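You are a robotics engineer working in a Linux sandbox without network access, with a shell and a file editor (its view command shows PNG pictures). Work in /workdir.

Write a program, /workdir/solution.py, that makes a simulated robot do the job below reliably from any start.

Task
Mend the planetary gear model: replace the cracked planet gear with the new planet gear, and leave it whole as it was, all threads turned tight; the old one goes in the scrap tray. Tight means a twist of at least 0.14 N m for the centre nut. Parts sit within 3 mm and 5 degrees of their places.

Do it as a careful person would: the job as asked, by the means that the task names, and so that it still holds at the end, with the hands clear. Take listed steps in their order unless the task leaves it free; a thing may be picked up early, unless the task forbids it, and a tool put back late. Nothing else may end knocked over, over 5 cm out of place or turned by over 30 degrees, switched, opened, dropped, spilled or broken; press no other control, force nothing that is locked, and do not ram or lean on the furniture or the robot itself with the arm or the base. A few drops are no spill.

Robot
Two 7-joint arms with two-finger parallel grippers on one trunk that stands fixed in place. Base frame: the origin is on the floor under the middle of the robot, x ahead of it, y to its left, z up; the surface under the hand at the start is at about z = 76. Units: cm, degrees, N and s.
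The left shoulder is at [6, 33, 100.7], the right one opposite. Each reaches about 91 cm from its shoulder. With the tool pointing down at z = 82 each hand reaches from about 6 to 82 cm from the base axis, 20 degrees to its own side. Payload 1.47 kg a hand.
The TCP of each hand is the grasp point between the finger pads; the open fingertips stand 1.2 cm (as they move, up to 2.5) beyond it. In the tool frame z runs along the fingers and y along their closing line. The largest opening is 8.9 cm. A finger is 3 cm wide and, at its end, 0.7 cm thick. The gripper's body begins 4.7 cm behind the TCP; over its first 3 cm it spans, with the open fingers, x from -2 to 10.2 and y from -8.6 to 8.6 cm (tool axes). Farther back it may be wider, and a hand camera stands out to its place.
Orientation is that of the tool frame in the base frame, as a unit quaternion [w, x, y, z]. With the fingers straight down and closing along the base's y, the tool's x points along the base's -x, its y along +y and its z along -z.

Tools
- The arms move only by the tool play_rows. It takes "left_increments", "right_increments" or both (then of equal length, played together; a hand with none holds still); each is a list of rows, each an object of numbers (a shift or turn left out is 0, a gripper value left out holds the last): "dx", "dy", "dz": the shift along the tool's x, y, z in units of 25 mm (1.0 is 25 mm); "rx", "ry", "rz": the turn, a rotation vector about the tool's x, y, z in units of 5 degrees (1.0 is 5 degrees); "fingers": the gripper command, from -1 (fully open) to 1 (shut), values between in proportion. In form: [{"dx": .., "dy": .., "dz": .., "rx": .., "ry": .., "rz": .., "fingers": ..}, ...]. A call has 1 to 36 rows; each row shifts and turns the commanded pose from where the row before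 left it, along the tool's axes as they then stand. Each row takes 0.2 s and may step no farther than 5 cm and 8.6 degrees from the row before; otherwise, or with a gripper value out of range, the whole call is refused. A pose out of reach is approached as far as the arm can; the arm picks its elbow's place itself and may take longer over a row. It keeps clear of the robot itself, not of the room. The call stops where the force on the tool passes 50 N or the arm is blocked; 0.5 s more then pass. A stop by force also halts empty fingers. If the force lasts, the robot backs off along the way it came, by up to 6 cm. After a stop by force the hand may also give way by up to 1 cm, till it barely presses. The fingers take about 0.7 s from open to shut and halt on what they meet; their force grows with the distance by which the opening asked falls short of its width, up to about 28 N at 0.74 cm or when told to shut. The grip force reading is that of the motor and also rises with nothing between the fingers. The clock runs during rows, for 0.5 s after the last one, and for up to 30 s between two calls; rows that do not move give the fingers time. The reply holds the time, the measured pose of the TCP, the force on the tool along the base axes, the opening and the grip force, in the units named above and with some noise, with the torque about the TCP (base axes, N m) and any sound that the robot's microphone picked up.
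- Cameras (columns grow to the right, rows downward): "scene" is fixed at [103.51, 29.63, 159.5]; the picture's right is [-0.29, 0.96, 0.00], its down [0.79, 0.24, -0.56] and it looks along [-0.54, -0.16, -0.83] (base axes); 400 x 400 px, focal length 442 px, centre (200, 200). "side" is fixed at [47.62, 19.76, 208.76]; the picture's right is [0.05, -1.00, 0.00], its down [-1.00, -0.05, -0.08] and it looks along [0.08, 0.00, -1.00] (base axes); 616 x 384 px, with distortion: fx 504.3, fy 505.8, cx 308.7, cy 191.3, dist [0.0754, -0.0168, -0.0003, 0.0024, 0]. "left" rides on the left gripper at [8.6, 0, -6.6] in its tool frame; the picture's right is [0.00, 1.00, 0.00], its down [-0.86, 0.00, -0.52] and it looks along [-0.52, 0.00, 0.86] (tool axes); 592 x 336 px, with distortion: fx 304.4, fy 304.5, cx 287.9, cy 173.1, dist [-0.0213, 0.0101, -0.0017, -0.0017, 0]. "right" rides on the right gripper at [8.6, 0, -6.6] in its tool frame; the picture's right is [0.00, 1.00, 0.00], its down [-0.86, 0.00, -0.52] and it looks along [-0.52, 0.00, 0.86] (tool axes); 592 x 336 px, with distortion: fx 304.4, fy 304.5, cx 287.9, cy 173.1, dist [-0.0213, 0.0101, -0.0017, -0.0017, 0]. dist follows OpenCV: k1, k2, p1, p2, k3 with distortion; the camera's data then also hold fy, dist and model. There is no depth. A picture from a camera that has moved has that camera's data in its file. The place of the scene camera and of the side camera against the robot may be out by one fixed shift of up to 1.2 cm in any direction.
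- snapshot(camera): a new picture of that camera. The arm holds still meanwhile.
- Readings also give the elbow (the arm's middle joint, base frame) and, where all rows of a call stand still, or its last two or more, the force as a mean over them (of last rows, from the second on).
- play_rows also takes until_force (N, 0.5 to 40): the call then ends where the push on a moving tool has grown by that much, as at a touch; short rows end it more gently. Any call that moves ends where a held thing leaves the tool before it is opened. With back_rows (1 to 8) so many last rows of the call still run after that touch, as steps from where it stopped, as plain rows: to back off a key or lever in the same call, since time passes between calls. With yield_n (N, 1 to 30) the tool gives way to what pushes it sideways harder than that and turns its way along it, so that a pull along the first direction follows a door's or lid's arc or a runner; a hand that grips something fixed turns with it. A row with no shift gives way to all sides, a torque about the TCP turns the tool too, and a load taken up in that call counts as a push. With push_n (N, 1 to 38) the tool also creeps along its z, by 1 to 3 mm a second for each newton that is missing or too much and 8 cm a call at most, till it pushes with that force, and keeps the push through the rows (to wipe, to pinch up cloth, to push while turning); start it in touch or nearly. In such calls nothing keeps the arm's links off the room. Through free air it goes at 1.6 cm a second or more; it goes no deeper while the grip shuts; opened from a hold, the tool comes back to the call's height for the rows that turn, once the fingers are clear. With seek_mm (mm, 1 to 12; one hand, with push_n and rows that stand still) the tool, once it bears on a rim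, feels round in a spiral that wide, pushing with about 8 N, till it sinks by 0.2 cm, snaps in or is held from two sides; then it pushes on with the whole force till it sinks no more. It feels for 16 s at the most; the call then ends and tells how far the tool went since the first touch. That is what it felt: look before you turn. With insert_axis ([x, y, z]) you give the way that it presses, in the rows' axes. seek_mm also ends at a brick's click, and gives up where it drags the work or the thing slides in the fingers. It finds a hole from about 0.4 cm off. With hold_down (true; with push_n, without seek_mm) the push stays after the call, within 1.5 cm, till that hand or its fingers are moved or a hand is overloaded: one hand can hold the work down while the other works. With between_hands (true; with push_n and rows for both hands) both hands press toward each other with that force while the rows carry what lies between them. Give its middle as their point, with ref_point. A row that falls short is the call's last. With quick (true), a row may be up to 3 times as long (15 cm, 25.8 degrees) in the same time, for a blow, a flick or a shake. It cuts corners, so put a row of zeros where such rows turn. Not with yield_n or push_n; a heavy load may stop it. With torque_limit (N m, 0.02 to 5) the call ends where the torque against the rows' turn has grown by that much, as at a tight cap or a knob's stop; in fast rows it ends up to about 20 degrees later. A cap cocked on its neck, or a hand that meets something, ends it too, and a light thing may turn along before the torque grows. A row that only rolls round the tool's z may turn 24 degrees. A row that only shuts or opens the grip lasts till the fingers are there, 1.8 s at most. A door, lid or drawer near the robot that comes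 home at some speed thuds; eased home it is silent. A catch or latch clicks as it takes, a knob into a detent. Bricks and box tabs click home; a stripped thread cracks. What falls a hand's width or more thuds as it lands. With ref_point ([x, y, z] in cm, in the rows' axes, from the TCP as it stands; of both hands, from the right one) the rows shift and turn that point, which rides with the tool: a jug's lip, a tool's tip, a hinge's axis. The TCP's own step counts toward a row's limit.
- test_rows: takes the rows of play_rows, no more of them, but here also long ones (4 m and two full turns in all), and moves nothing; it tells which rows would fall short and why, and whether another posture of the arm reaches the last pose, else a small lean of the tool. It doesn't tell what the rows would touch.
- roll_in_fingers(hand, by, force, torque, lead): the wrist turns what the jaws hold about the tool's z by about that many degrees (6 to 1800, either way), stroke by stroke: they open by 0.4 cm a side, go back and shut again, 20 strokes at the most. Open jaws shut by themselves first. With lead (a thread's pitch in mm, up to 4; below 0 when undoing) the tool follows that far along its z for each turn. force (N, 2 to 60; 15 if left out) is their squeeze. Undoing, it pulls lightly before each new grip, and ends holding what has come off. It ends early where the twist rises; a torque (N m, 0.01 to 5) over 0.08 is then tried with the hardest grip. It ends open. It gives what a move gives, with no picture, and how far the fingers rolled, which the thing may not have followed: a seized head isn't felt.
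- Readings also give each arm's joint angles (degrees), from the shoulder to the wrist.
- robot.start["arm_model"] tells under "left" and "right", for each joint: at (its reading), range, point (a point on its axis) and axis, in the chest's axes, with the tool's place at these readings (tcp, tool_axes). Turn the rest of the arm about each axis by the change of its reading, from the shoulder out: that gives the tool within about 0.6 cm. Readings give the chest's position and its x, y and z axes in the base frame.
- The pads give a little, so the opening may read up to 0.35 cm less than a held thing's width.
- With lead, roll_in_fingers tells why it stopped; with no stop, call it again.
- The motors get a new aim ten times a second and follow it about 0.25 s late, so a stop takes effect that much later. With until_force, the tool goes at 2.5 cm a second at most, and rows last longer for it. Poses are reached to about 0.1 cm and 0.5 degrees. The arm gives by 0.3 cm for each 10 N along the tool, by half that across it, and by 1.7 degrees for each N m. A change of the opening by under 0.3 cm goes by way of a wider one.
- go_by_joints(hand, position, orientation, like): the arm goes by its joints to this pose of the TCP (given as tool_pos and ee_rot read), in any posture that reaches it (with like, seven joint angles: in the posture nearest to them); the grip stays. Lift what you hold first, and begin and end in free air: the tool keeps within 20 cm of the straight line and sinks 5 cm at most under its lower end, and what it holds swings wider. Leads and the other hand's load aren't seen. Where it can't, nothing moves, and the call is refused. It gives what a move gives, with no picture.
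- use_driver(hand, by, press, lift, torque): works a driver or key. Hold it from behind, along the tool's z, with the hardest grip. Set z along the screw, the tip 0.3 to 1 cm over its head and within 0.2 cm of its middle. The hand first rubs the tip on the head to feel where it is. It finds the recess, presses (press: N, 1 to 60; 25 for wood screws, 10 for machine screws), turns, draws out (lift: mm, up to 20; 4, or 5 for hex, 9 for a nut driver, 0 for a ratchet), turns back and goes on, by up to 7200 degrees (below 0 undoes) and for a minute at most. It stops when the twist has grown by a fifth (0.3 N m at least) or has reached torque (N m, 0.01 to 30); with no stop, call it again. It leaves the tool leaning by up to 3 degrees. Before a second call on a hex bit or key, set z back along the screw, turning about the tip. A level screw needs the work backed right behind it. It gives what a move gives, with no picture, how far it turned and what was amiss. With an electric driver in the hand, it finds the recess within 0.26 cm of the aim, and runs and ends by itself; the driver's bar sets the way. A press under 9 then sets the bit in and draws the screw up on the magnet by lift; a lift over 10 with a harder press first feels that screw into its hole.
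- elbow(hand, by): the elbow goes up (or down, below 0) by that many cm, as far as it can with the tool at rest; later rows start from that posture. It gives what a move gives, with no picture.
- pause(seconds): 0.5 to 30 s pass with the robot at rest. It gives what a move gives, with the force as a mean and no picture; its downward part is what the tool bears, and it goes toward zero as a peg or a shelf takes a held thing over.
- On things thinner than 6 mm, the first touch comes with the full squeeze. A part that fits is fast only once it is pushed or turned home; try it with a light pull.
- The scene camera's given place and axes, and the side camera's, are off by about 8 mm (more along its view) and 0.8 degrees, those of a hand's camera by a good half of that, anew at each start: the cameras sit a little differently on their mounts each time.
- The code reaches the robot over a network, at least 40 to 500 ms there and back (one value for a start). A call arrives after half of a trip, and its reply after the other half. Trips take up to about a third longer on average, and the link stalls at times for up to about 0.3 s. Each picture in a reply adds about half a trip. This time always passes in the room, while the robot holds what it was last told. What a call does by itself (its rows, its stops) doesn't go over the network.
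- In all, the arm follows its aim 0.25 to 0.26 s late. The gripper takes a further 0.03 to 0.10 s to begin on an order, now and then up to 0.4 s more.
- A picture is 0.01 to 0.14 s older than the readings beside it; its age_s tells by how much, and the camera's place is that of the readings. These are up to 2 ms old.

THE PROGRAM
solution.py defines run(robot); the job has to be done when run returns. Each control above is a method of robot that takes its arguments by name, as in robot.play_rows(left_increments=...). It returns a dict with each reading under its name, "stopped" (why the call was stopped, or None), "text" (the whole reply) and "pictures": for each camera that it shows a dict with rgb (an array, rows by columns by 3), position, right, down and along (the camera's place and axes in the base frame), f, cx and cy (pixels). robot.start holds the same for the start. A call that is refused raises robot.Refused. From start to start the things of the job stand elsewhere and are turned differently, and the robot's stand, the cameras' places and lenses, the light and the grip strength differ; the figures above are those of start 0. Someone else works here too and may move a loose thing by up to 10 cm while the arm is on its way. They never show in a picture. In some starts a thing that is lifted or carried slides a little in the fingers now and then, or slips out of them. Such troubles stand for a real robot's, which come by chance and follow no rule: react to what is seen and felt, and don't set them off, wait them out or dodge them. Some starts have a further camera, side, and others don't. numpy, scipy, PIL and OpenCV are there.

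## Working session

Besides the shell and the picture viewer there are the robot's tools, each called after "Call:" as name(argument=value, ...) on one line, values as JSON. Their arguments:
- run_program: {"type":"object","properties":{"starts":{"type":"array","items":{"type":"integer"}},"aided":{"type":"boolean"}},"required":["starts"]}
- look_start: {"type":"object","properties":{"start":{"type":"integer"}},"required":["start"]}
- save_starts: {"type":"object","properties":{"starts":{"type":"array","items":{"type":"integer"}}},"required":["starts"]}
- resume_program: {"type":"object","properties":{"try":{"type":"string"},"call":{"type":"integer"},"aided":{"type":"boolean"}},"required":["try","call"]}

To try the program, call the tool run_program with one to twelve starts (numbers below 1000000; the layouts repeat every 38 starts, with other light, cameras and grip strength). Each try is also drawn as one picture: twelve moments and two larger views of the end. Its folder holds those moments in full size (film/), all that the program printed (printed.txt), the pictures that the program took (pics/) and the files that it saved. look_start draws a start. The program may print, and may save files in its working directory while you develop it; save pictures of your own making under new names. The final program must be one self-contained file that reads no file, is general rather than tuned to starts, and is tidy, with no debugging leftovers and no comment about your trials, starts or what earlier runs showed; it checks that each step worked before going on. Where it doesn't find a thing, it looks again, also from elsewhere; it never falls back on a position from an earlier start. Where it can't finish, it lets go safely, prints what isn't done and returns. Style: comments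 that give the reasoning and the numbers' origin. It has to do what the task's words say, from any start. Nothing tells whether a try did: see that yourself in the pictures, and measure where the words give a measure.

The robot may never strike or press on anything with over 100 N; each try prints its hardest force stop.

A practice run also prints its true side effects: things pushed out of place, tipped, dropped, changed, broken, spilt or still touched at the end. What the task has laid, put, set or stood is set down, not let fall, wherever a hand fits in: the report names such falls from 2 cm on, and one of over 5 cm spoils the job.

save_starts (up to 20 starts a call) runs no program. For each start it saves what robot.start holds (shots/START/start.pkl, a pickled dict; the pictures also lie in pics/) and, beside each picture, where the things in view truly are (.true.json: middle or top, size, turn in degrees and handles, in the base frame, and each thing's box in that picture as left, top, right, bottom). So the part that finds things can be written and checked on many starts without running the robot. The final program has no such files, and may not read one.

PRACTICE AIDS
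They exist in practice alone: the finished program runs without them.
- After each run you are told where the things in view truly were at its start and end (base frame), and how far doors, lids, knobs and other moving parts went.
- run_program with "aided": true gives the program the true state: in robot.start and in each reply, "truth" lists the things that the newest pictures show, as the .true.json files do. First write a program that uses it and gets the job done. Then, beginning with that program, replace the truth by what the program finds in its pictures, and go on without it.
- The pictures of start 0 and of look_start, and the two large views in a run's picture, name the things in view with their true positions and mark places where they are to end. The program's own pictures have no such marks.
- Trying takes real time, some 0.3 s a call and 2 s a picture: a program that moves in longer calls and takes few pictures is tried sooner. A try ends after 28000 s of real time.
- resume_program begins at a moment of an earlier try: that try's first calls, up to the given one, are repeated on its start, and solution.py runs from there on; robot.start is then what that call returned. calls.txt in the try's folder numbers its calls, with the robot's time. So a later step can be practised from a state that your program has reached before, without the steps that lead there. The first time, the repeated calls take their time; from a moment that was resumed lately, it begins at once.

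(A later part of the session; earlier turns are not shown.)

View /workdir/pics/scenes0.png

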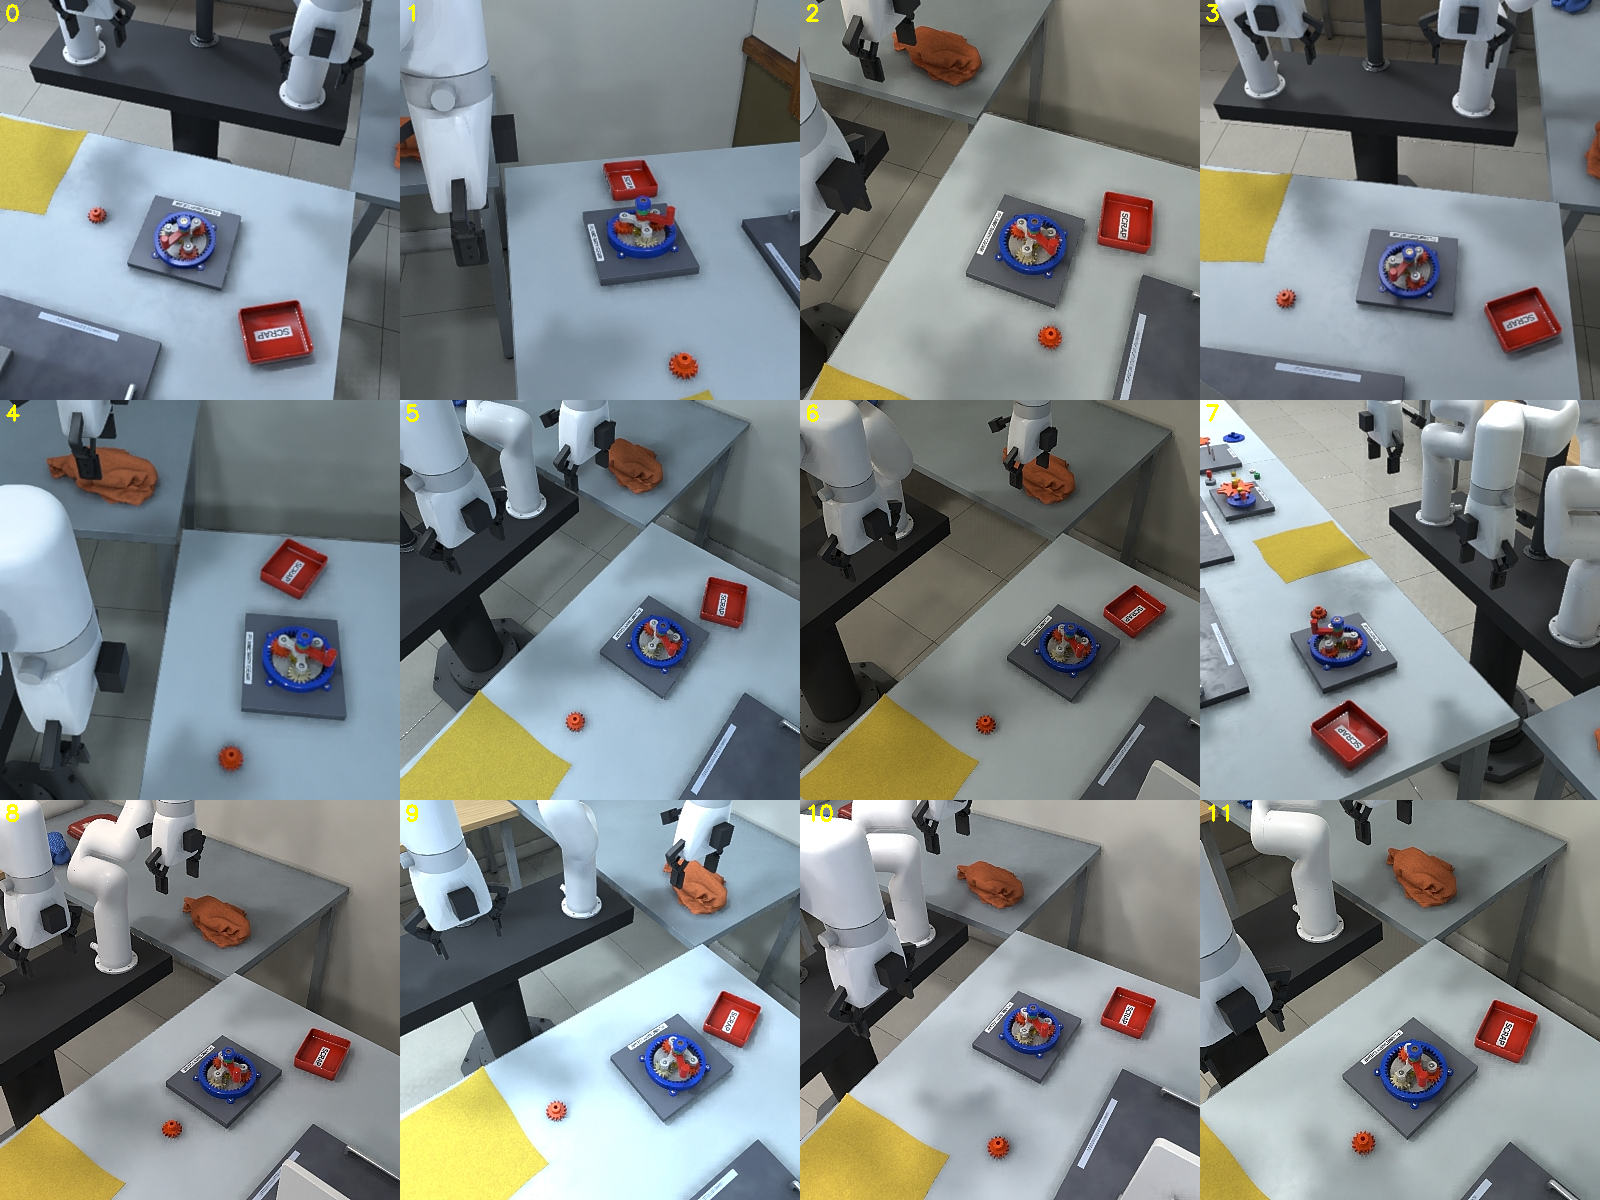

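```bash
cd /workdir; cat > summ2.py <<'E'
import json,pickle,glob
import numpy as np
names=set()
for s in range(38):
    d=pickle.load(open(f'shots/{s}/start.pkl','rb'))
    th={}
    for f in sorted(glob.glob(f'shots/{s}/pics/*.true.json')):
        for t in json.load(open(f))['things']:
            k=(t['name'],tuple(t.get('centre',t.get('top',[]))))
            th[k]=t
    g=lambda n:[t for k,t in th.items() if k[0]==n]
    c=g('planet carrier')[0]; 
    C=np.array(c['centre'])
    new=[t for t in g('planet gear') if t['centre'][2]<79]
    cr=g('cracked planet gear')[0]; k=g('sun crank')[0]
    tray=[t for t in g('scrap tray') if 'top' in t]
    for kk in th: names.add(kk[0])
    print(s,'side' in d['pictures'],'C',c['centre'],c['yaw'],'crk',np.round(np.array(cr['centre'])-C,1)[:2],cr['yaw'],'crank',k['yaw'],'new',[(t['centre'],t['yaw']) for t in new],'tray',[(t['top'],t['yaw']) for t in tray],'cloth',[t['centre'][:2] for t in g('dust cloth')], d['pictures']['scene']['position'].round(0))
print(names)
E
python3 summ2.py
```

```text
0 True C [61.8, 16.0, 80.3] -90.0 crk [ 0.  -3.4] 102.0 crank -30.0 new [([60.1, -5.0, 77.2], 108.0)] tray [([75.2, 37.6, 76.4], -65.0)] cloth [[51.2, -30.2]] [104.  30. 160.]
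1 True C [71.8, 16.0, 80.3] -90.0 crk [ 0.  -3.4] 102.0 crank -30.0 new [([70.8, -12.3, 77.2], 156.0)] tray [([74.6, 37.0, 76.4], -90.0)] cloth [[61.2, -30.2]] [ 50. -56. 137.]
2 True C [61.8, 26.0, 80.3] -90.0 crk [ 0.  -3.4] 102.0 crank -30.0 new [([70.6, 10.5, 77.2], -146.0)] tray [([77.4, 38.7, 76.4], -83.0)] cloth [[51.2, -20.2]] [ 74. -22. 154.]
3 True C [66.8, 21.0, 80.3] -90.0 crk [ 0.  -3.4] 102.0 crank -30.0 new [([75.8, -3.7, 77.2], -51.0)] tray [([74.0, 44.5, 76.4], -64.0)] cloth [[56.2, -25.2]] [108.  25. 158.]
4 True C [66.8, 21.0, 80.3] -90.0 crk [ 0.  -3.4] 102.0 crank -30.0 new [([55.9, 2.6, 77.2], -27.0)] tray [([66.9, 44.0, 76.4], -120.0)] cloth [[56.2, -25.2]] [ 53. -27. 155.]
5 True C [66.8, 16.0, 80.3] -90.0 crk [ 0.  -3.4] 102.0 crank -30.0 new [([63.1, -9.5, 77.2], -61.0)] tray [([73.0, 36.3, 76.4], -70.0)] cloth [] [ 83. -26. 158.]
6 True C [71.8, 26.0, 80.3] -90.0 crk [ 0.  -3.4] 102.0 crank -30.0 new [([69.0, 0.5, 77.2], 140.0)] tray [([77.7, 46.0, 76.4], -100.0)] cloth [[61.2, -20.2]] [108. -40. 180.]
7 True C [61.8, 16.0, 80.3] -90.0 crk [ 0.  -3.4] 102.0 crank -30.0 new [([60.4, 0.3, 77.2], -144.0)] tray [([69.7, 38.8, 76.4], -75.0)] cloth [[51.2, -30.1]] [ 95. 102. 160.]
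8 True C [61.8, 16.0, 80.3] -90.0 crk [ 0.  -3.4] 102.0 crank -30.0 new [([61.3, -1.6, 77.2], 6.0)] tray [([73.7, 36.9, 76.4], -78.0)] cloth [[51.2, -30.2]] [111. -51. 171.]
9 True C [66.8, 16.0, 80.3] -90.0 crk [ 0.  -3.4] 102.0 crank -30.0 new [([60.3, -9.9, 77.2], -10.0)] tray [([65.6, 35.6, 76.4], -67.0)] cloth [[56.2, -30.2]] [ 93. -21. 153.]
10 True C [56.8, 16.0, 80.3] -90.0 crk [ 0.  -3.4] 102.0 crank -30.0 new [([64.9, -10.3, 77.2], 138.0)] tray [([73.1, 34.4, 76.4], -86.0)] cloth [[46.2, -30.1]] [ 84. -37. 150.]
11 True C [56.8, 16.0, 80.3] -90.0 crk [ 0.  -3.4] 102.0 crank -30.0 new [([59.6, 0.2, 77.2], 79.0)] tray [([63.4, 37.3, 76.4], -72.0)] cloth [[46.2, -30.2]] [ 85. -18. 152.]
12 True C [56.8, 16.0, 80.3] -90.0 crk [ 0.  -3.4] 102.0 crank -30.0 new [([51.9, -5.8, 77.2], 113.0)] tray [([55.8, 36.3, 76.4], -96.0)] cloth [[46.2, -30.2]] [ 42. -30. 156.]
13 True C [71.8, 16.0, 80.3] -90.0 crk [ 0.  -3.4] 102.0 crank -30.0 new [([69.1, -0.6, 77.2], -55.0)] tray [([71.3, 35.5, 76.4], -104.0)] cloth [] [ 67. -52. 133.]
14 True C [56.8, 21.0, 80.3] -90.0 crk [ 0.  -3.4] 102.0 crank -30.0 new [([62.6, -2.1, 77.2], -135.0)] tray [([64.7, 40.1, 76.4], -76.0)] cloth [[46.2, -25.2]] [ 86. -35. 141.]
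15 True C [61.8, 16.0, 80.3] -90.0 crk [ 0.  -3.4] 102.0 crank -30.0 new [([63.5, -2.9, 77.2], -4.0)] tray [([66.3, 37.2, 76.4], -56.0)] cloth [[51.2, -30.2]] [ 84. -16. 156.]
16 True C [56.8, 26.0, 80.3] -90.0 crk [ 0.  -3.4] 102.0 crank -30.0 new [([56.9, 9.2, 77.2], -175.0)] tray [([57.2, 49.5, 76.4], -63.0)] cloth [] [ 69. -13. 158.]
17 True C [71.8, 16.0, 80.3] -90.0 crk [ 0.  -3.4] 102.0 crank -30.0 new [([63.6, -6.4, 77.2], 44.0)] tray [([68.3, 37.0, 76.4], -89.0)] cloth [] [ 44.  63. 156.]
18 True C [61.8, 21.0, 80.3] -90.0 crk [ 0.  -3.4] 102.0 crank -30.0 new [([60.9, -0.3, 77.2], 15.0)] tray [([77.9, 41.0, 76.4], -71.0)] cloth [[51.2, -25.2]] [ 84. -34. 150.]
19 True C [66.8, 26.0, 80.3] -90.0 crk [ 0.  -3.4] 102.0 crank -30.0 new [([58.9, 10.8, 77.2], 24.0)] tray [([61.3, 44.3, 76.4], -83.0)] cloth [] [ 38.  84. 143.]
20 True C [66.8, 26.0, 80.3] -90.0 crk [ 0.  -3.4] 102.0 crank -30.0 new [([72.3, 2.4, 77.2], -14.0)] tray [([74.0, 48.0, 76.4], -66.0)] cloth [[56.2, -20.2]] [115.  63. 136.]
21 True C [61.8, 21.0, 80.3] -90.0 crk [ 0.  -3.4] 102.0 crank -30.0 new [([52.9, 1.8, 77.2], 179.0)] tray [([73.3, 42.4, 76.4], -73.0)] cloth [[51.2, -25.2]] [ 95. -46. 179.]
22 True C [66.8, 16.0, 80.3] -90.0 crk [ 0.  -3.4] 102.0 crank -30.0 new [([69.4, -2.5, 77.2], -175.0)] tray [([64.3, 38.9, 76.4], -110.0)] cloth [[56.2, -30.2]] [108. -48. 166.]
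23 True C [61.8, 21.0, 80.3] -90.0 crk [ 0.  -3.4] 102.0 crank -30.0 new [([69.9, -3.8, 77.2], -133.0)] tray [([62.1, 44.1, 76.4], -101.0)] cloth [[51.2, -25.1]] [116.  49. 135.]
24 True C [61.8, 16.0, 80.3] -90.0 crk [ 0.  -3.4] 102.0 crank -30.0 new [([54.2, -7.8, 77.2], 23.0)] tray [([69.7, 39.4, 76.4], -98.0)] cloth [[51.2, -30.2]] [ 97.  72. 133.]
25 True C [46.8, 16.0, 80.3] -90.0 crk [ 0.  -3.4] 102.0 crank -30.0 new [([52.1, -7.9, 77.2], -138.0)] tray [([38.9, 39.2, 76.4], -62.0)] cloth [] [ 58. -48. 137.]
26 True C [46.8, 16.0, 80.3] -90.0 crk [ 0.  -3.4] 102.0 crank -30.0 new [([50.4, -1.0, 77.2], -134.0)] tray [([41.2, 37.4, 76.4], -61.0)] cloth [[36.2, -30.1]] [ 41.  76. 142.]
27 True C [56.8, 16.0, 80.3] -90.0 crk [ 0.  -3.4] 102.0 crank -30.0 new [([65.3, 1.2, 77.2], 140.0)] tray [([73.5, 27.8, 76.4], -100.0)] cloth [[46.2, -30.2]] [ 74. -77. 154.]
28 True C [71.8, 21.0, 80.3] -90.0 crk [ 0.  -3.4] 102.0 crank -30.0 new [([64.2, 1.4, 77.2], 73.0)] tray [([73.0, 40.3, 76.4], -103.0)] cloth [[61.2, -25.2]] [ 67. -47. 135.]
29 True C [56.8, 16.0, 80.3] -90.0 crk [ 0.  -3.4] 102.0 crank -30.0 new [([52.1, -2.7, 77.2], -109.0)] tray [([52.8, 38.5, 76.4], -77.0)] cloth [[46.2, -30.2]] [ 93.  87. 168.]
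30 True C [66.8, 21.0, 80.3] -90.0 crk [ 0.  -3.4] 102.0 crank -30.0 new [([72.0, 1.3, 77.2], -149.0)] tray [([78.7, 38.9, 76.4], -92.0)] cloth [[56.2, -25.2]] [ 55.  79. 143.]
31 True C [71.8, 21.0, 80.3] -90.0 crk [ 0.  -3.4] 102.0 crank -30.0 new [([72.8, 3.9, 77.2], 0.0)] tray [([73.4, 41.5, 76.4], -77.0)] cloth [[61.2, -25.2]] [123.  31. 137.]
32 True C [56.8, 26.0, 80.3] -90.0 crk [ 0.  -3.4] 102.0 crank -30.0 new [([50.3, 6.6, 77.2], 170.0)] tray [([66.8, 49.4, 76.4], -118.0)] cloth [[46.2, -20.1]] [ 60. -34. 154.]
33 True C [56.8, 16.0, 80.3] -90.0 crk [ 0.  -3.4] 102.0 crank -30.0 new [([61.2, -8.2, 77.2], 124.0)] tray [([67.0, 34.2, 76.4], -86.0)] cloth [[46.2, -30.2]] [ 32. -49. 136.]
34 True C [56.8, 16.0, 80.3] -90.0 crk [ 0.  -3.4] 102.0 crank -30.0 new [([53.6, -11.7, 77.2], 117.0)] tray [([64.3, 36.5, 76.4], -106.0)] cloth [[46.2, -30.2]] [ 84. -20. 160.]
35 True C [61.8, 16.0, 80.3] -90.0 crk [ 0.  -3.4] 102.0 crank -30.0 new [([62.7, -4.0, 77.2], -107.0)] tray [([72.8, 37.8, 76.4], -75.0)] cloth [[51.2, -30.2]] [113. -18. 185.]
36 True C [61.8, 21.0, 80.3] -90.0 crk [ 0.  -3.4] 102.0 crank -30.0 new [([57.9, -3.7, 77.2], -180.0)] tray [([66.1, 42.1, 76.4], -55.0)] cloth [[51.2, -25.2]] [106.  59. 139.]
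37 True C [56.8, 26.0, 80.3] -90.0 crk [ 0.  -3.4] 102.0 crank -30.0 new [([41.9, 12.4, 77.2], -172.0)] tray [([65.5, 45.5, 76.4], -122.0)] cloth [[46.2, -20.1]] [ 34.  94. 139.]
{'orange t-shirt', 'centre nut', 'cracked planet gear', 'crank collar', 'dust cloth', 'scrap tray', 'sun crank', 'three-armed spider', 'planet carrier', 'planet gear', 'planetary gear board', 'cam crank', 'sun gear'}
```

```bash
cd /workdir; cat > lib.py <<'E'
import numpy as np, cv2, pickle
from scipy.spatial.transform import Rotation as Rot

def quat_to_R(q):
    return Rot.from_quat([q[1], q[2], q[3], q[0]]).as_matrix()

def down(yaw=0.0, lean=0.0):
    """tool pointing down, turned by yaw about base z; lean about tool y"""
    R0 = np.diag([-1.0, 1.0, -1.0])
    return Rot.from_euler('z', yaw, degrees=True).as_matrix() @ R0 @ Rot.from_euler('y', lean, degrees=True).as_matrix()

class Arm:
    def __init__(s, robot, hand):
        s.robot, s.hand = robot, hand
        s.r = robot.start
    def upd(s, r):
        s.r = r
        return r
    @property
    def p(s): return np.array(s.r[s.hand + '_tool_pos'], float)
    @property
    def R(s): return quat_to_R(s.r[s.hand + '_ee_rot'])
    @property
    def F(s): return np.array(s.r[s.hand + '_force'], float)
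    @property
    def M(s): return np.array(s.r[s.hand + '_moment'], float)
    @property
    def w(s): return s.r[s.hand + '_grip_width']
    def rows(s, p, R=None, step=3.0, dstep=7.0, p0=None, R0=None):
        p0 = s.p if p0 is None else p0
        R0 = s.R if R0 is None else R0
        R = R0 if R is None else R
        p = np.array(p, float)
        rv = Rot.from_matrix(R0.T @ R).as_rotvec(degrees=True)
        n = int(max(1, np.ceil(np.linalg.norm(p - p0) / step), np.ceil(np.linalg.norm(rv) / dstep)))
        out = []
        for i in range(n):
            Ri = R0 @ Rot.from_rotvec(rv * i / n, degrees=True).as_matrix()
            d = Ri.T @ (p - p0) / n / 2.5
            out.append(dict(dx=d[0], dy=d[1], dz=d[2], rx=rv[0] / n / 5, ry=rv[1] / n / 5, rz=rv[2] / n / 5))
        return [{k: float(v) for k, v in r.items()} for r in out]
    def play(s, rows, **kw):
        for i in range(0, len(rows), 36):
            s.upd(s.robot.play_rows(**{s.hand + '_increments': rows[i:i + 36]}, **kw))
            if s.r['stopped']: break
        return s.r
    def go(s, p, R=None, step=3.0, dstep=7.0, **kw):
        return s.play(s.rows(p, R, step, dstep), **kw)
    def grip(s, width):
        f = float(np.clip(1 - 2 * width / 8.9, -1, 1))
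        return s.play([dict(fingers=f)])
    def snap(s, cam=None):
        r = s.robot.snapshot(camera=cam or s.hand)
        return r
    def show(s, tag=''):
        print(tag, 't', s.r['time_s'], 'p', s.p, 'q', s.r[s.hand + '_ee_rot'], 'F', s.F, 'M', s.M, 'w', s.w, s.r[s.hand + '_grip_force'], 'J', s.r[s.hand + '_joint angles'], 'stop', s.r['stopped'])
E
cat > body.py <<'E'
def run(robot):
    T = {t['name']: t for t in robot.start['truth']}
    C = np.array(T['planet carrier']['centre'])
    print(C)
    a = Arm(robot, 'left')
    views = []
    def view(yaw, elev, dist, target):
        # camera looks at target from elevation elev
        lean = 31.1 - (90 - elev)
        best=None
        for sg in (1,-1):
            R = down(yaw, sg*lean)
            al = R @ np.array([-0.517, 0, 0.856])
            e = abs(np.degrees(np.arcsin(-al[2])) - elev)
            if best is None or e<best[0]: best=(e,R,al)
        e,R,al=best
        cam = np.array(target) - al * dist
        p = cam - R @ np.array([8.6, 0, -6.6])
        print('view', yaw, elev, dist, p)
        r=a.go(p, R)
        if not views: print(r['text']); print(r.keys(), r['pictures'].keys())
        a.show()
        r = a.snap()
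        if not views: print(r['text']); print(r.keys())
        views.append(r['pictures']['left'])
    tg = [C[0], C[1], 82]
    view(0, 59, 20, tg)
    view(0, 89, 14, tg)
    view(0, 45, 16, tg)
    view(45, 45, 16, tg)
    view(80, 45, 16, tg)
    view(0, 59, 22, tg)
    view(-45, 45, 16, tg)
    view(-90, 45, 16, tg)
    view(-90, 59, 22, tg)
    pickle.dump(views, open('views.pkl', 'wb'))
E
cat lib.py body.py > solution.py
```

```text
(no output)
```

Call:
run_program(starts=[11], aided=true)

```text
start 11: the program ran to its end; ended at 20 s after 18 calls; force stops 0; side effects: none; picture: runs/003_start11/film.png
truly, at the start (base frame, cm): planet carrier middle [56.8, 16.0, 80.3], turned -90.0 degrees; sun gear middle [56.8, 16.0, 81.3], turned -90.0 degrees; planet gear middle [59.6, 0.2, 77.2], turned 79.0 degrees; planet gear middle [59.7, 17.7, 80.0], turned -42.0 degrees; planet gear middle [53.9, 17.7, 80.1], turned 174.0 degrees; three-armed spider middle [56.8, 15.1, 81.7], turned -90.0 degrees; sun crank middle [58.8, 14.8, 84.2], turned -30.0 degrees; crank collar middle [56.8, 16.0, 84.3], turned -90.0 degrees; centre nut middle [56.8, 16.0, 85.6], turned -90.0 degrees; cracked planet gear middle [56.8, 12.6, 80.0], turned 102.0 degrees; scrap tray top [63.4, 37.3, 76.4], turned -72.0 degrees; dust cloth middle [46.2, -30.2, 76.1]; planetary gear board middle [56.0, 16.0, 81.0], turned -90.0 degrees
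truly, at the end (base frame, cm): planet carrier middle [56.8, 16.0, 80.3], turned -90.0 degrees; sun gear middle [56.8, 16.0, 81.3], turned -90.0 degrees; planet gear middle [59.6, 0.2, 77.2], turned 79.0 degrees; planet gear middle [59.7, 17.7, 80.0], turned -42.0 degrees; planet gear middle [53.9, 17.7, 80.1], turned 174.0 degrees; three-armed spider middle [56.8, 15.1, 81.7], turned -90.0 degrees; sun crank middle [58.8, 14.8, 84.2], turned -30.0 degrees; crank collar middle [56.8, 16.0, 84.3], turned -90.0 degrees; centre nut middle [56.8, 16.0, 85.6], turned -90.0 degrees; cracked planet gear middle [56.8, 12.6, 80.0], turned 102.0 degrees; scrap tray top [63.4, 37.3, 76.4], turned -72.0 degrees; planetary gear board middle [56.0, 16.0, 81.0], turned -90.0 degrees; scrap tray middle [63.4, 37.3, 77.5], turned -72.0 degrees; dust cloth middle [46.2, -30.2, 76.1]
[1.0, 0.0, 0.0], [0.0, 1.0, 0.0], [0.0, 0.0, 1.0]]
dict_keys(['stopped', 'text', 'time_s', 'left_tool_pos', 'left_ee_rot', 'left_force', 'left_moment', 'left_grip_width', 'left_grip_force', 'left_joint angles', 'left_elbow', 'right_tool_pos', 'right_ee_rot', 'right_force', 'right_moment', 'right_grip_width', 'right_grip_force', 'right_joint angles', 'right_elbow', "left joints allow a turn about the tool's z of", 'chest position', 'chest axes', 'truth', 'pictures']) dict_keys([])
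 t 3.0 p [55.17 15.98 92.53] q [-0.001, 0.0, 1.0, 0.001] F [0.5 0.  0. ] M [ 0.01  0.   -0.02] w 8.87 0.0 J [62.0, 16.8, -47.1, 108.9, 14.1, 60.3, -170.9] stop None
taken
dict_keys(['stopped', 'text', 'taken', 'truth', 'pictures'])
view 0 89 14 [60.67847004 16.         85.97491762]
 t 4.8 p [60.63 15.95 86.13] q [-0.256, 0.001, 0.967, -0.003] F [ 0.2 -0.1  1. ] M [ 0.01 -0.04  0.01] w 8.87 0.1 J [24.3, 58.1, -23.5, 48.2, 24.0, 106.3, -173.4] stop None
view 0 45 16 [55.41373682 16.         88.96699895]
 t 7.0 p [55.37 16.   88.88] q [0.116, -0.001, 0.993, 0.003] F [-0.4 -0.2 -0.5] M [-0.01 -0.04 -0.01] w 8.87 0.1 J [54.8, 9.5, -35.0, 125.2, 0.7, 34.6, -159.6] stop None
view 45 45 16 [55.8197639  15.0197639  88.96699895]
 t 9.2 p [55.86 15.02 88.98] q [0.115, -0.38, 0.917, 0.047] F [ 0.2 -0.4 -0.6] M [-0.03 -0.01 -0.01] w 8.87 0.0 J [64.0, 17.1, -42.4, 116.4, -2.4, 45.4, -110.0] stop None
view 80 45 16 [56.55927792 14.63479727 88.96699895]
 t 11.0 p [56.54 14.58 88.95] q [0.09, -0.636, 0.762, 0.077] F [-0.5 -0.5 -0.2] M [0.01 0.02 0.  ] w 8.87 0.0 J [64.5, 26.8, -45.7, 104.4, 6.4, 59.3, -82.1] stop None
view 0 59 22 [54.04735308 16.         94.23682291]
 t 14.2 p [53.97 15.98 94.29] q [-0.001, 0.0, 1.0, -0.001] F [-0.6 -0.9  0. ] M [ 0.02 -0.01 -0.01] w 8.87 0.0 J [49.7, 10.1, -32.1, 110.4, 6.3, 61.2, -165.1] stop None
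view -45 45 16 [55.8197639  16.9802361  88.96699895]
 t 17.0 p [55.94 16.99 88.9 ] q [0.112, 0.38, 0.917, -0.045] F [0.3 0.2 0.2] M [ 0.   -0.03  0.01] w 8.87 0.1 J [-59.0, 42.6, 83.2, 121.1, -50.1, 49.4, -175.4] stop None
view -90 45 16 [56.8        17.38626318 88.96699895]
 t 18.9 p [56.08 17.21 88.74] q [0.106, 0.475, 0.872, -0.059] F [ 0.3 -0.7  0.1] M [-0.01 -0.01 -0.01] w 8.87 0.0 J [-54.4, 93.0, 106.7, 116.0, -86.4, 92.5, -175.4] stop None
view -90 59 22 [56.8        18.75264692 94.23682291]
 t 19.9 p [55.97 17.23 88.87] q [0.103, 0.475, 0.872, -0.058] F [ 0.5  0.4 -0.4] M [0.02 0.02 0.  ] w 8.87 0.0 J [-51.9, 99.3, 110.8, 115.7, -90.5, 99.3, -175.2] stop None
```

```bash
cd /workdir; ls -R runs/003_start11; head -40 runs/003_start11/printed.txt; cat runs/003_start11/calls.txt
```

```text
runs/003_start11:
calls.txt
film
film.png
pics
printed.txt
solution.py
views.pkl

runs/003_start11/film:
00_0s.png
01_0s.png
02_7s.png
03_7s.png
04_7s.png
05_14s.png
06_14s.png
07_20s.png
08_20s.png
09_20s.png
10_20s.png
11_20s.png

runs/003_start11/pics:
000_left.json
000_left.png
000_right.json
000_right.png
000_scene.json
000_scene.png
000_side.json
000_side.png
002_left.json
002_left.png
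004_left.json
004_left.png
007_left.json
007_left.png
009_left.json
009_left.png
011_left.json
011_left.png
014_left.json
014_left.png
016_left.json
016_left.png
018_left.json
018_left.png
021_left.json
021_left.png
[56.8 16.  80.3]
view 0 59 20 [55.0783635  16.         92.52302085]
time_s: 3.0
left_tool_pos: [55.17, 15.98, 92.53]
left_ee_rot: [-0.001, 0.0, 1.0, 0.001]
left_force: [0.5, 0.0, 0.0]
left_moment: [0.01, 0.0, -0.02]
left_grip_width: 8.87
left_grip_force: 0.0
left_joint angles: [62.0, 16.8, -47.1, 108.9, 14.1, 60.3, -170.9]
left_elbow: [15.14, 24.38, 127.76]
right_tool_pos: [49.35, -8.54, 105.97]
right_ee_rot: [0.0, 0.0, 1.0, 0.0]
right_force: [-0.1, -0.5, 0.1]
right_moment: [0.01, -0.03, 0.02]
right_grip_width: 8.87
right_grip_force: 0.1
right_joint angles: [16.0, 3.7, 14.0, 97.5, -0.9, 78.9, -149.8]
right_elbow: [12.19, -30.06, 129.6]
left joints allow a turn about the tool's z of: [0.0, -360.0]
chest position: [-0.0, -0.0, 100.71]
chest axes: [[1.0, 0.0, 0.0], [0.0, 1.0, 0.0], [0.0, 0.0, 1.0]]
dict_keys(['stopped', 'text', 'time_s', 'left_tool_pos', 'left_ee_rot', 'left_force', 'left_moment', 'left_grip_width', 'left_grip_force', 'left_joint angles', 'left_elbow', 'right_tool_pos', 'right_ee_rot', 'right_force', 'right_moment', 'right_grip_width', 'right_grip_force', 'right_joint angles', 'right_elbow', "left joints allow a turn about the tool's z of", 'chest position', 'chest axes', 'truth', 'pictures']) dict_keys([])
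 t 3.0 p [55.17 15.98 92.53] q [-0.001, 0.0, 1.0, 0.001] F [0.5 0.  0. ] M [ 0.01  0.   -0.02] w 8.87 0.0 J [62.0, 16.8, -47.1, 108.9, 14.1, 60.3, -170.9] stop None
taken
dict_keys(['stopped', 'text', 'taken', 'truth', 'pictures'])
view 0 89 14 [60.67847004 16.         85.97491762]
 t 4.8 p [60.63 15.95 86.13] q [-0.256, 0.001, 0.967, -0.003] F [ 0.2 -0.1  1. ] M [ 0.01 -0.04  0.01] w 8.87 0.1 J [24.3, 58.1, -23.5, 48.2, 24.0, 106.3, -173.4] stop None
view 0 45 16 [55.41373682 16.         88.96699895]
 t 7.0 p [55.37 16.   88.88] q [0.116, -0.001, 0.993, 0.003] F [-0.4 -0.2 -0.5] M [-0.01 -0.04 -0.01] w 8.87 0.1 J [54.8, 9.5, -35.0, 125.2, 0.7, 34.6, -159.6] stop None
view 45 45 16 [55.8197639  15.0197639  88.96699895]
 t 9.2 p [55.86 15.02 88.98] q [0.115, -0.38, 0.917, 0.047] F [ 0.2 -0.4 -0.6] M [-0.03 -0.01 -0.01] w 8.87 0.0 J [64.0, 17.1, -42.4, 116.4, -2.4, 45.4, -110.0] stop None
view 80 45 16 [56.55927792 14.63479727 88.96699895]
 t 11.0 p [56.54 14.58 88.95] q [0.09, -0.636, 0.762, 0.077] F [-0.5 -0.5 -0.2] M [0.01 0.02 0.  ] w 8.87 0.0 J [64.5, 26.8, -45.7, 104.4, 6.4, 59.3, -82.1] stop None
view 0 59 22 [54.04735308 16.         94.23682291]
 t 14.2 p [53.97 15.98 94.29] q [-0.001, 0.0, 1.0, -0.001] F [-0.6 -0.9  0. ] M [ 0.02 -0.01 -0.01] w 8.87 0.0 J [49.7, 10.1, -32.1, 110.4, 6.3, 61.2, -165.1] stop None
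view -45 45 16 [55.8197639  16.9802361  88.96699895]
 t 17.0 p [55.94 16.99 88.9 ] q [0.112, 0.38, 0.917, -0.045] F [0.3 0.2 0.2] M [ 0.   -0.03  0.01] w 8.87 0.1 J [-59.0, 42.6, 83.2, 121.1, -50.1, 49.4, -175.4] stop None
view -90 45 16 [56.8        17.38626318 88.96699895]
 t 18.9 p [56.08 17.21 88.74] q [0.106, 0.475, 0.872, -0.059] F [ 0.3 -0.7  0.1] M [-0.01 -0.01 -0.01] w 8.87 0.0 J [-54.4, 93.0, 106.7, 116.0, -86.4, 92.5, -175.4] stop None
1 3.0 s play_rows
2 3.2 s snapshot
3 4.8 s play_rows
4 5.0 s snapshot
5 7.0 s play_rows
6 7.1 s snapshot
7 9.2 s play_rows
8 9.3 s snapshot
9 11.0 s play_rows
10 11.1 s snapshot
11 14.2 s play_rows
12 14.3 s snapshot
13 17.0 s play_rows
14 17.1 s snapshot
15 18.9 s play_rows
16 19.0 s snapshot
17 19.9 s play_rows
18 20.0 s snapshot
```

View /workdir/runs/003_start11/film.png

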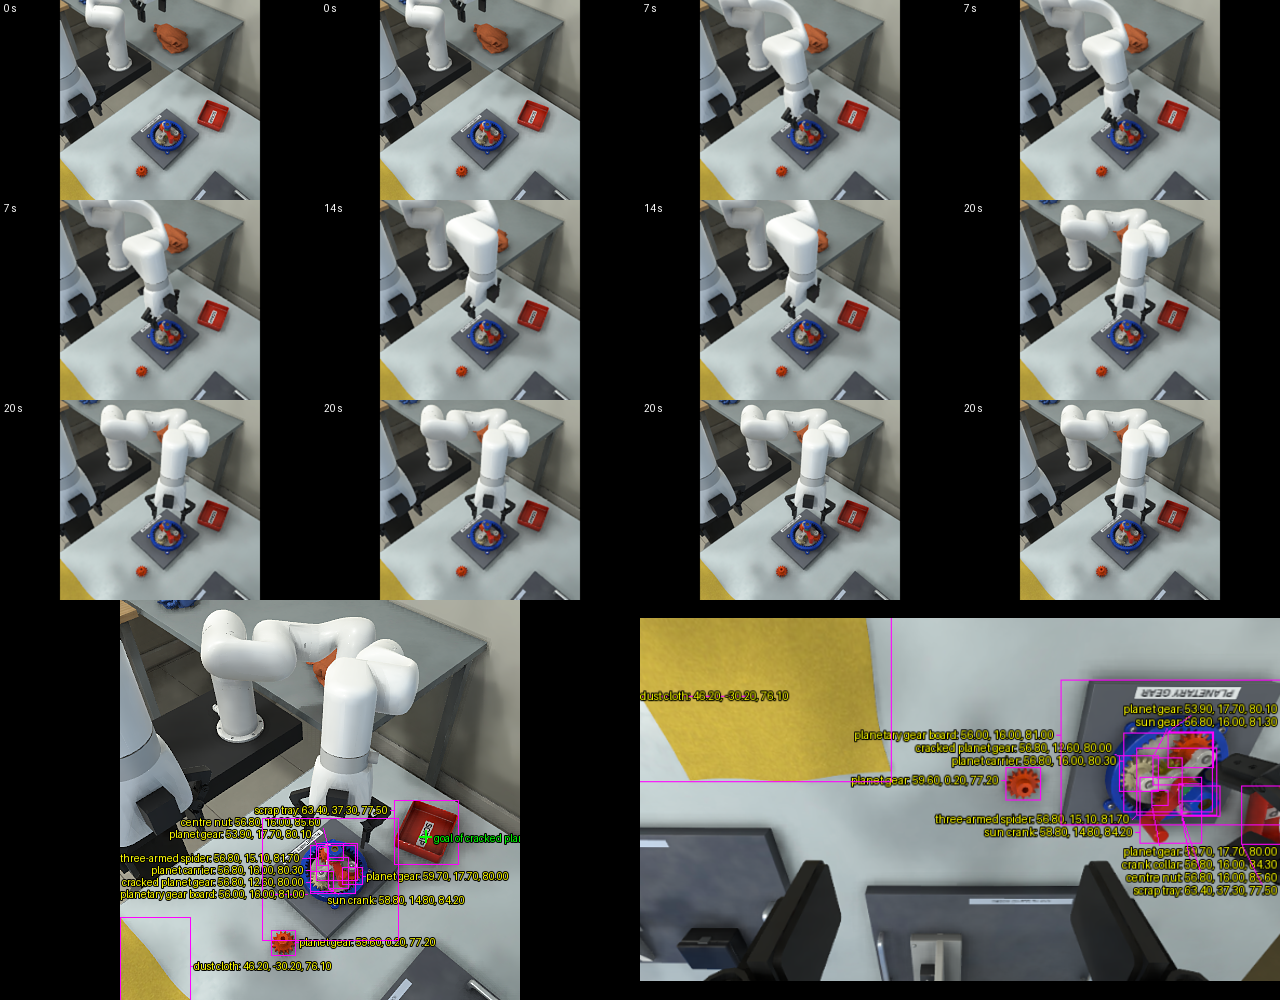

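```bash
cd /workdir; cat > mont.py <<'E'
import sys,cv2,numpy as np
# usage: mont.py out cols scale [crop x0,y0,x1,y1 | -] files...
out,cols,scale,crop=sys.argv[1],int(sys.argv[2]),float(sys.argv[3]),sys.argv[4]
ims=[]
for f in sys.argv[5:]:
    im=cv2.imread(f)
    if crop!='-':
        x0,y0,x1,y1=map(int,crop.split(',')); im=im[y0:y1,x0:x1]
    im=cv2.resize(im,None,fx=scale,fy=scale,interpolation=cv2.INTER_CUBIC)
    cv2.putText(im,'/'.join(f.split('/')[-3::2]),(4,14),0,0.45,(0,255,255),1)
    ims.append(im)
H=max(i.shape[0] for i in ims);W=max(i.shape[1] for i in ims)
ims=[cv2.copyMakeBorder(i,0,H-i.shape[0],0,W-i.shape[1],0) for i in ims]
while len(ims)%cols: ims.append(np.zeros_like(ims[0]))
cv2.imwrite(out,np.vstack([np.hstack(ims[i:i+cols]) for i in range(0,len(ims),cols)]))
E
P=runs/003_start11/pics; python3 mont.py pics/m.png 2 2.2 110,0,470,336 $P/002_left.png $P/004_left.png $P/007_left.png $P/009_left.png;  python3 mont.py pics/m2.png 2 2.2 110,0,470,336 $P/011_left.png $P/014_left.png $P/016_left.png $P/018_left.png
```

```text
(no output)
```

View /workdir/pics/m.png

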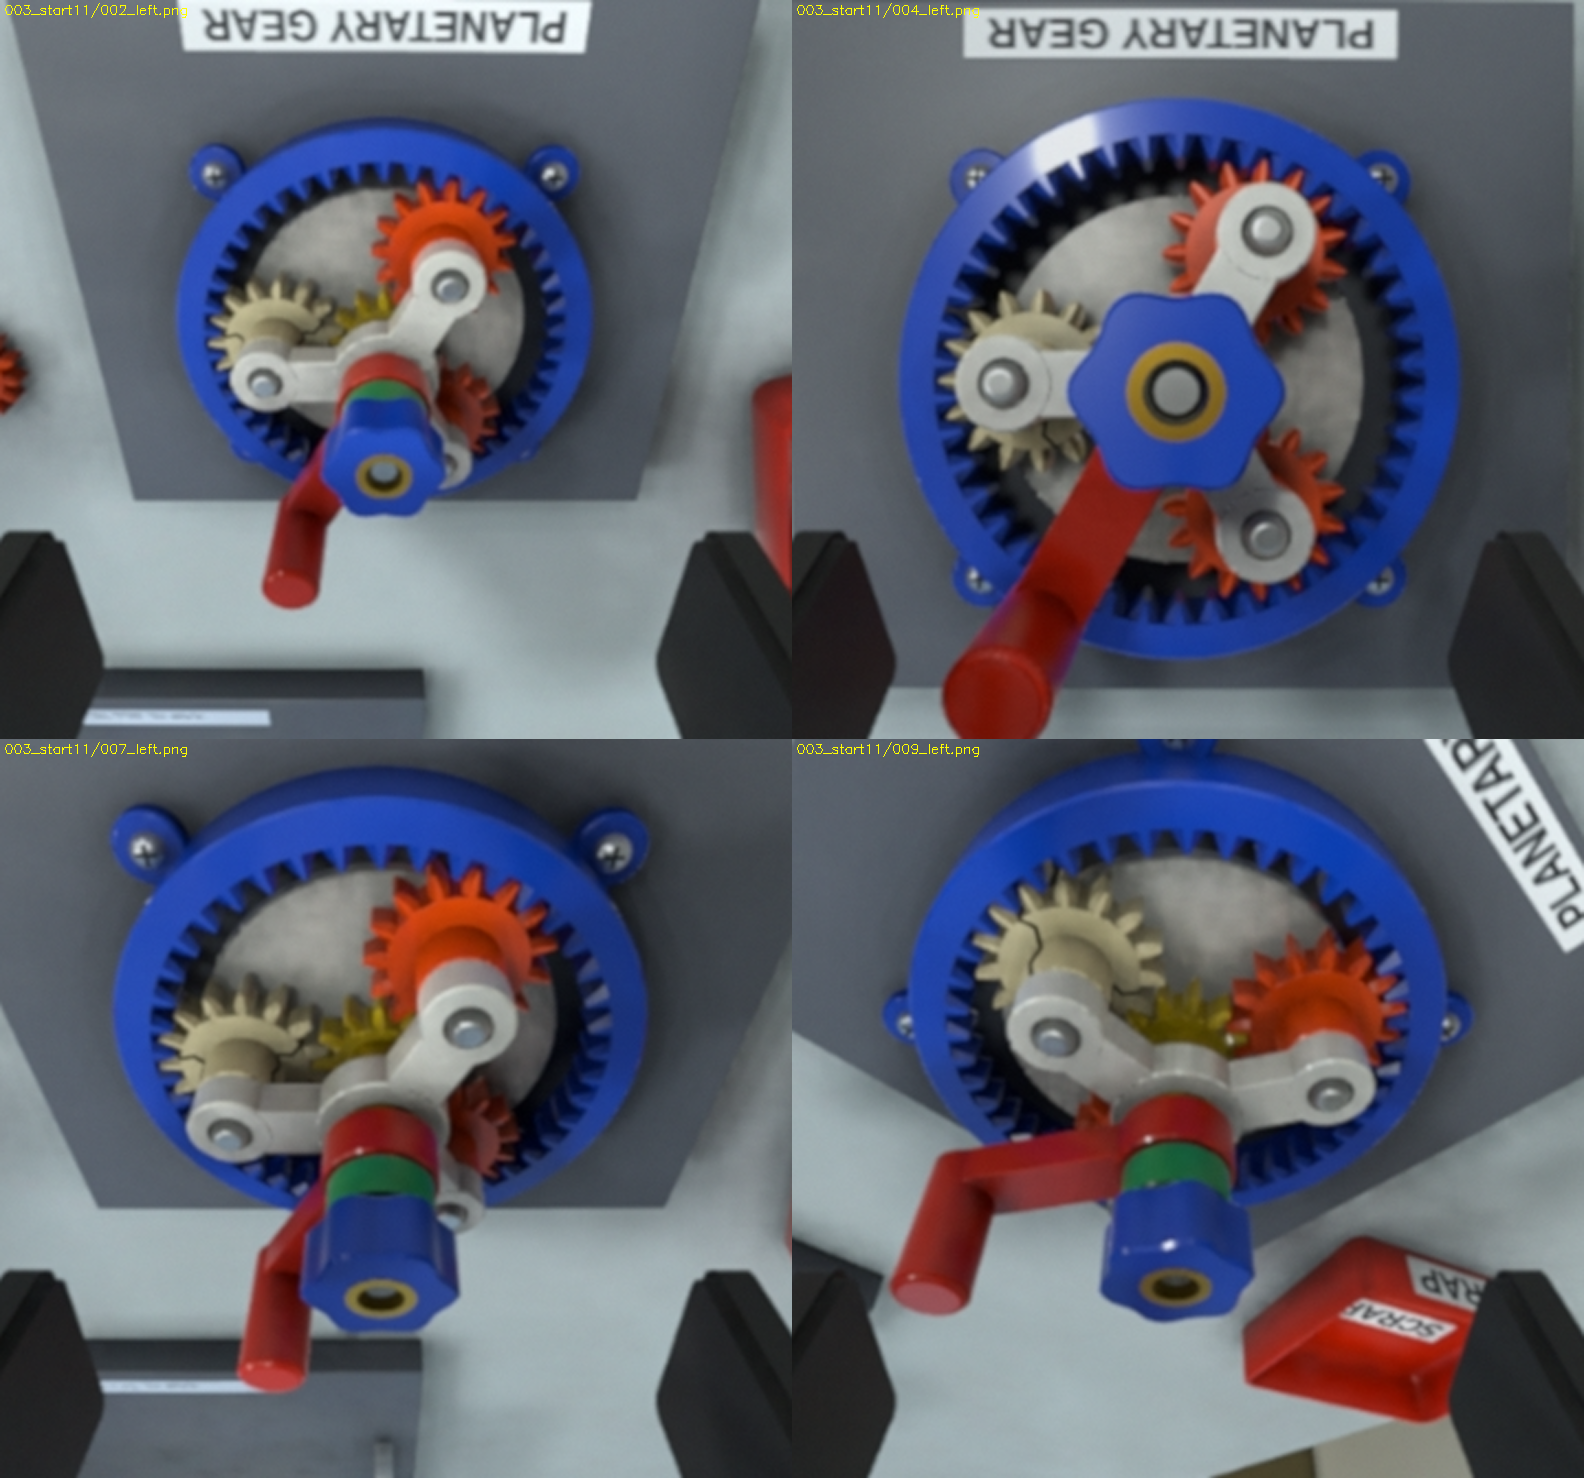

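View /workdir/pics/m2.png

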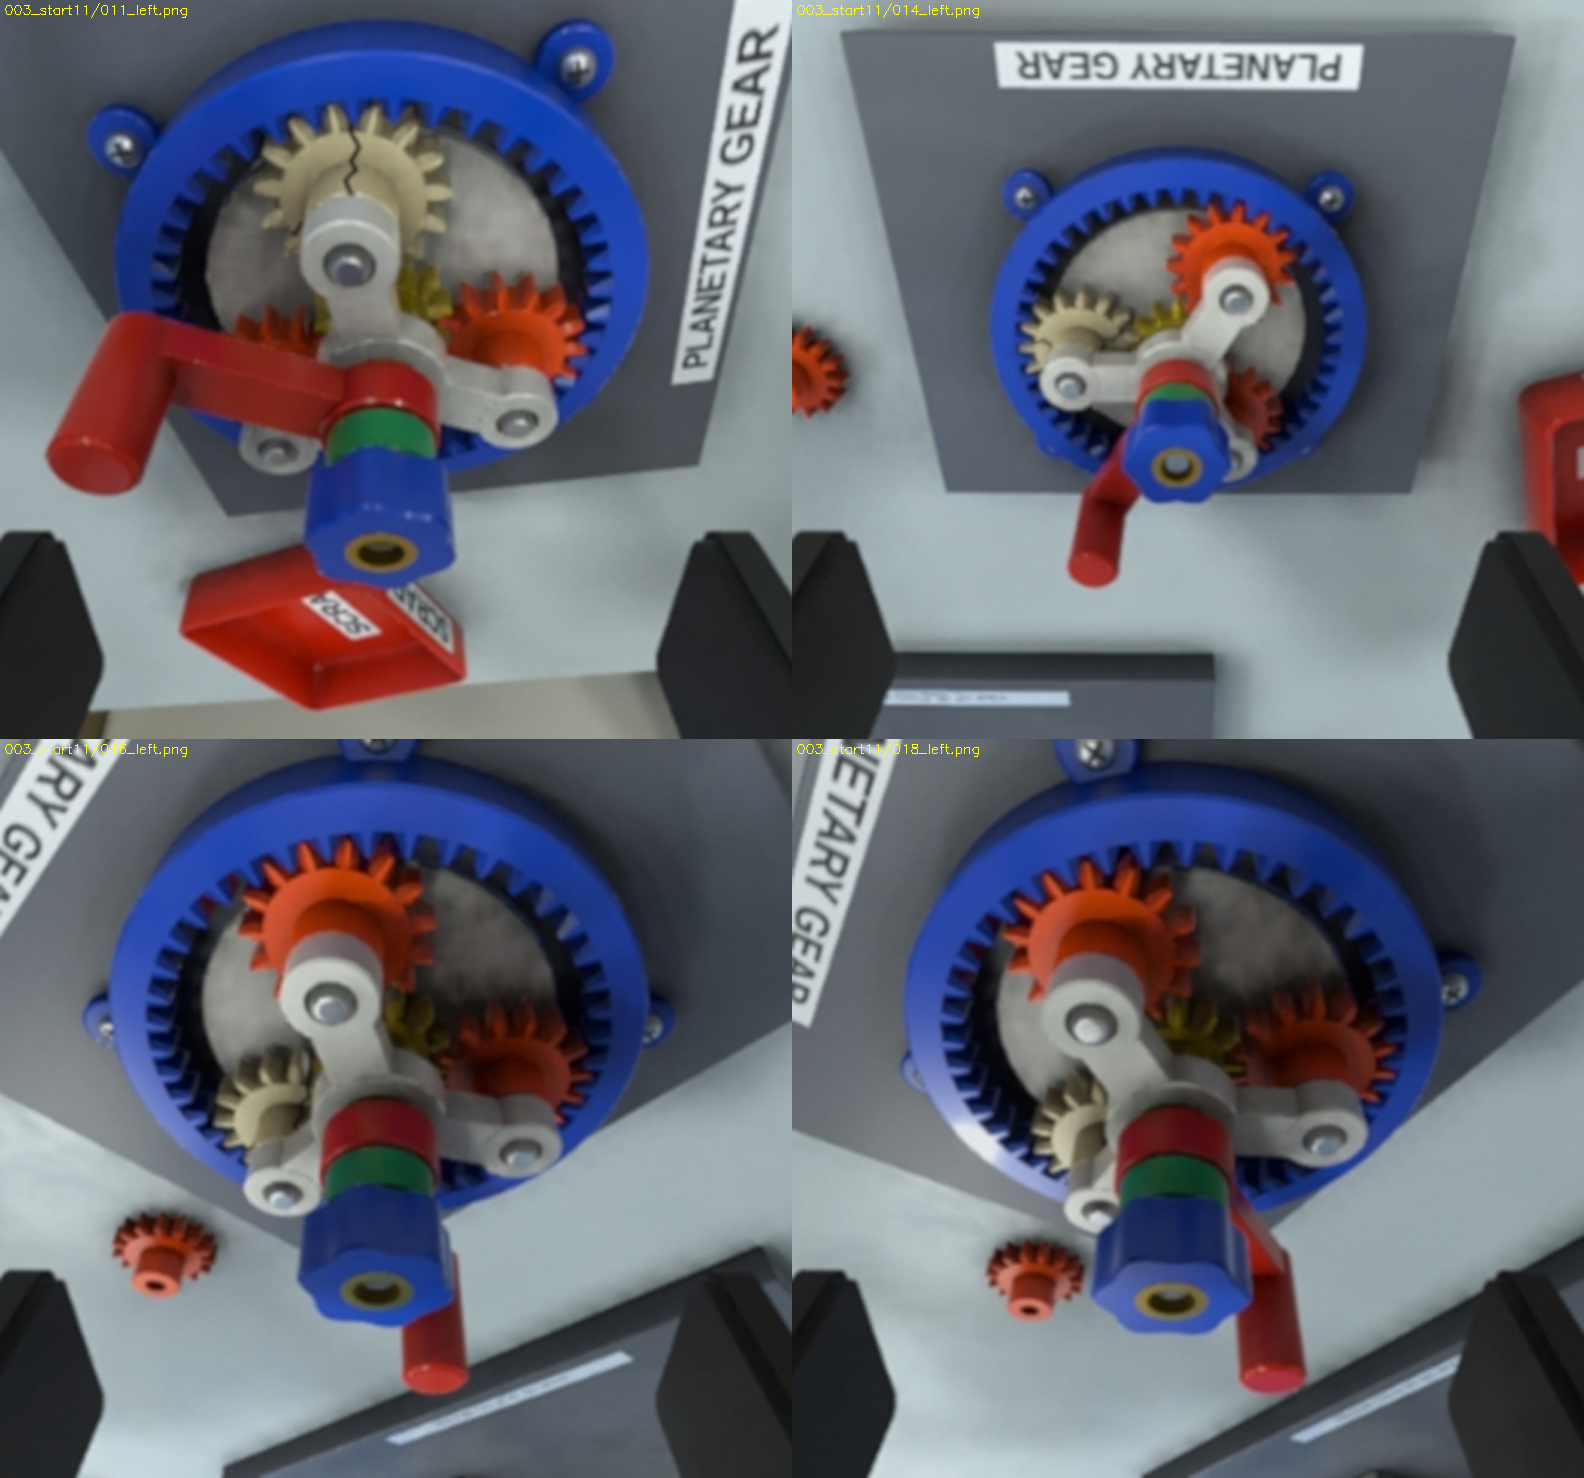

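```bash
cd /workdir; cat > body.py <<'E'
def run(robot):
    a = Arm(robot, 'left')
    R = down(90)
    a.go([45, 33, 86], R); a.show()
    for k in range(3):
        a.go([45, 33, 86], R); a.show('corr')
    for k in range(3):
        a.play([{}]); a.show('still')
    for k in range(4):
        a.play([dict(dx=0.02)]); a.show('dx .05')
    for k in range(4):
        a.play([dict(dx=-0.02)]); a.show('dx -.05')
    for w in (8.9, 7, 5, 4, 3, 2.2, 1.5, 0):
        a.go([45, 33, 80], R)
        a.grip(w); a.show('grip %s' % w)
        a.go([45, 33, 76.5], R, step=0.15, until_force=3); a.show('touch')
        if w==8.9: print(a.r['text'])
        a.upd(robot.pause(seconds=0.5)); a.show('pause')
        a.go([45, 33, 80], R)
        a.snap()
E
cat lib.py body.py > solution.py
```

```text
(no output)
```

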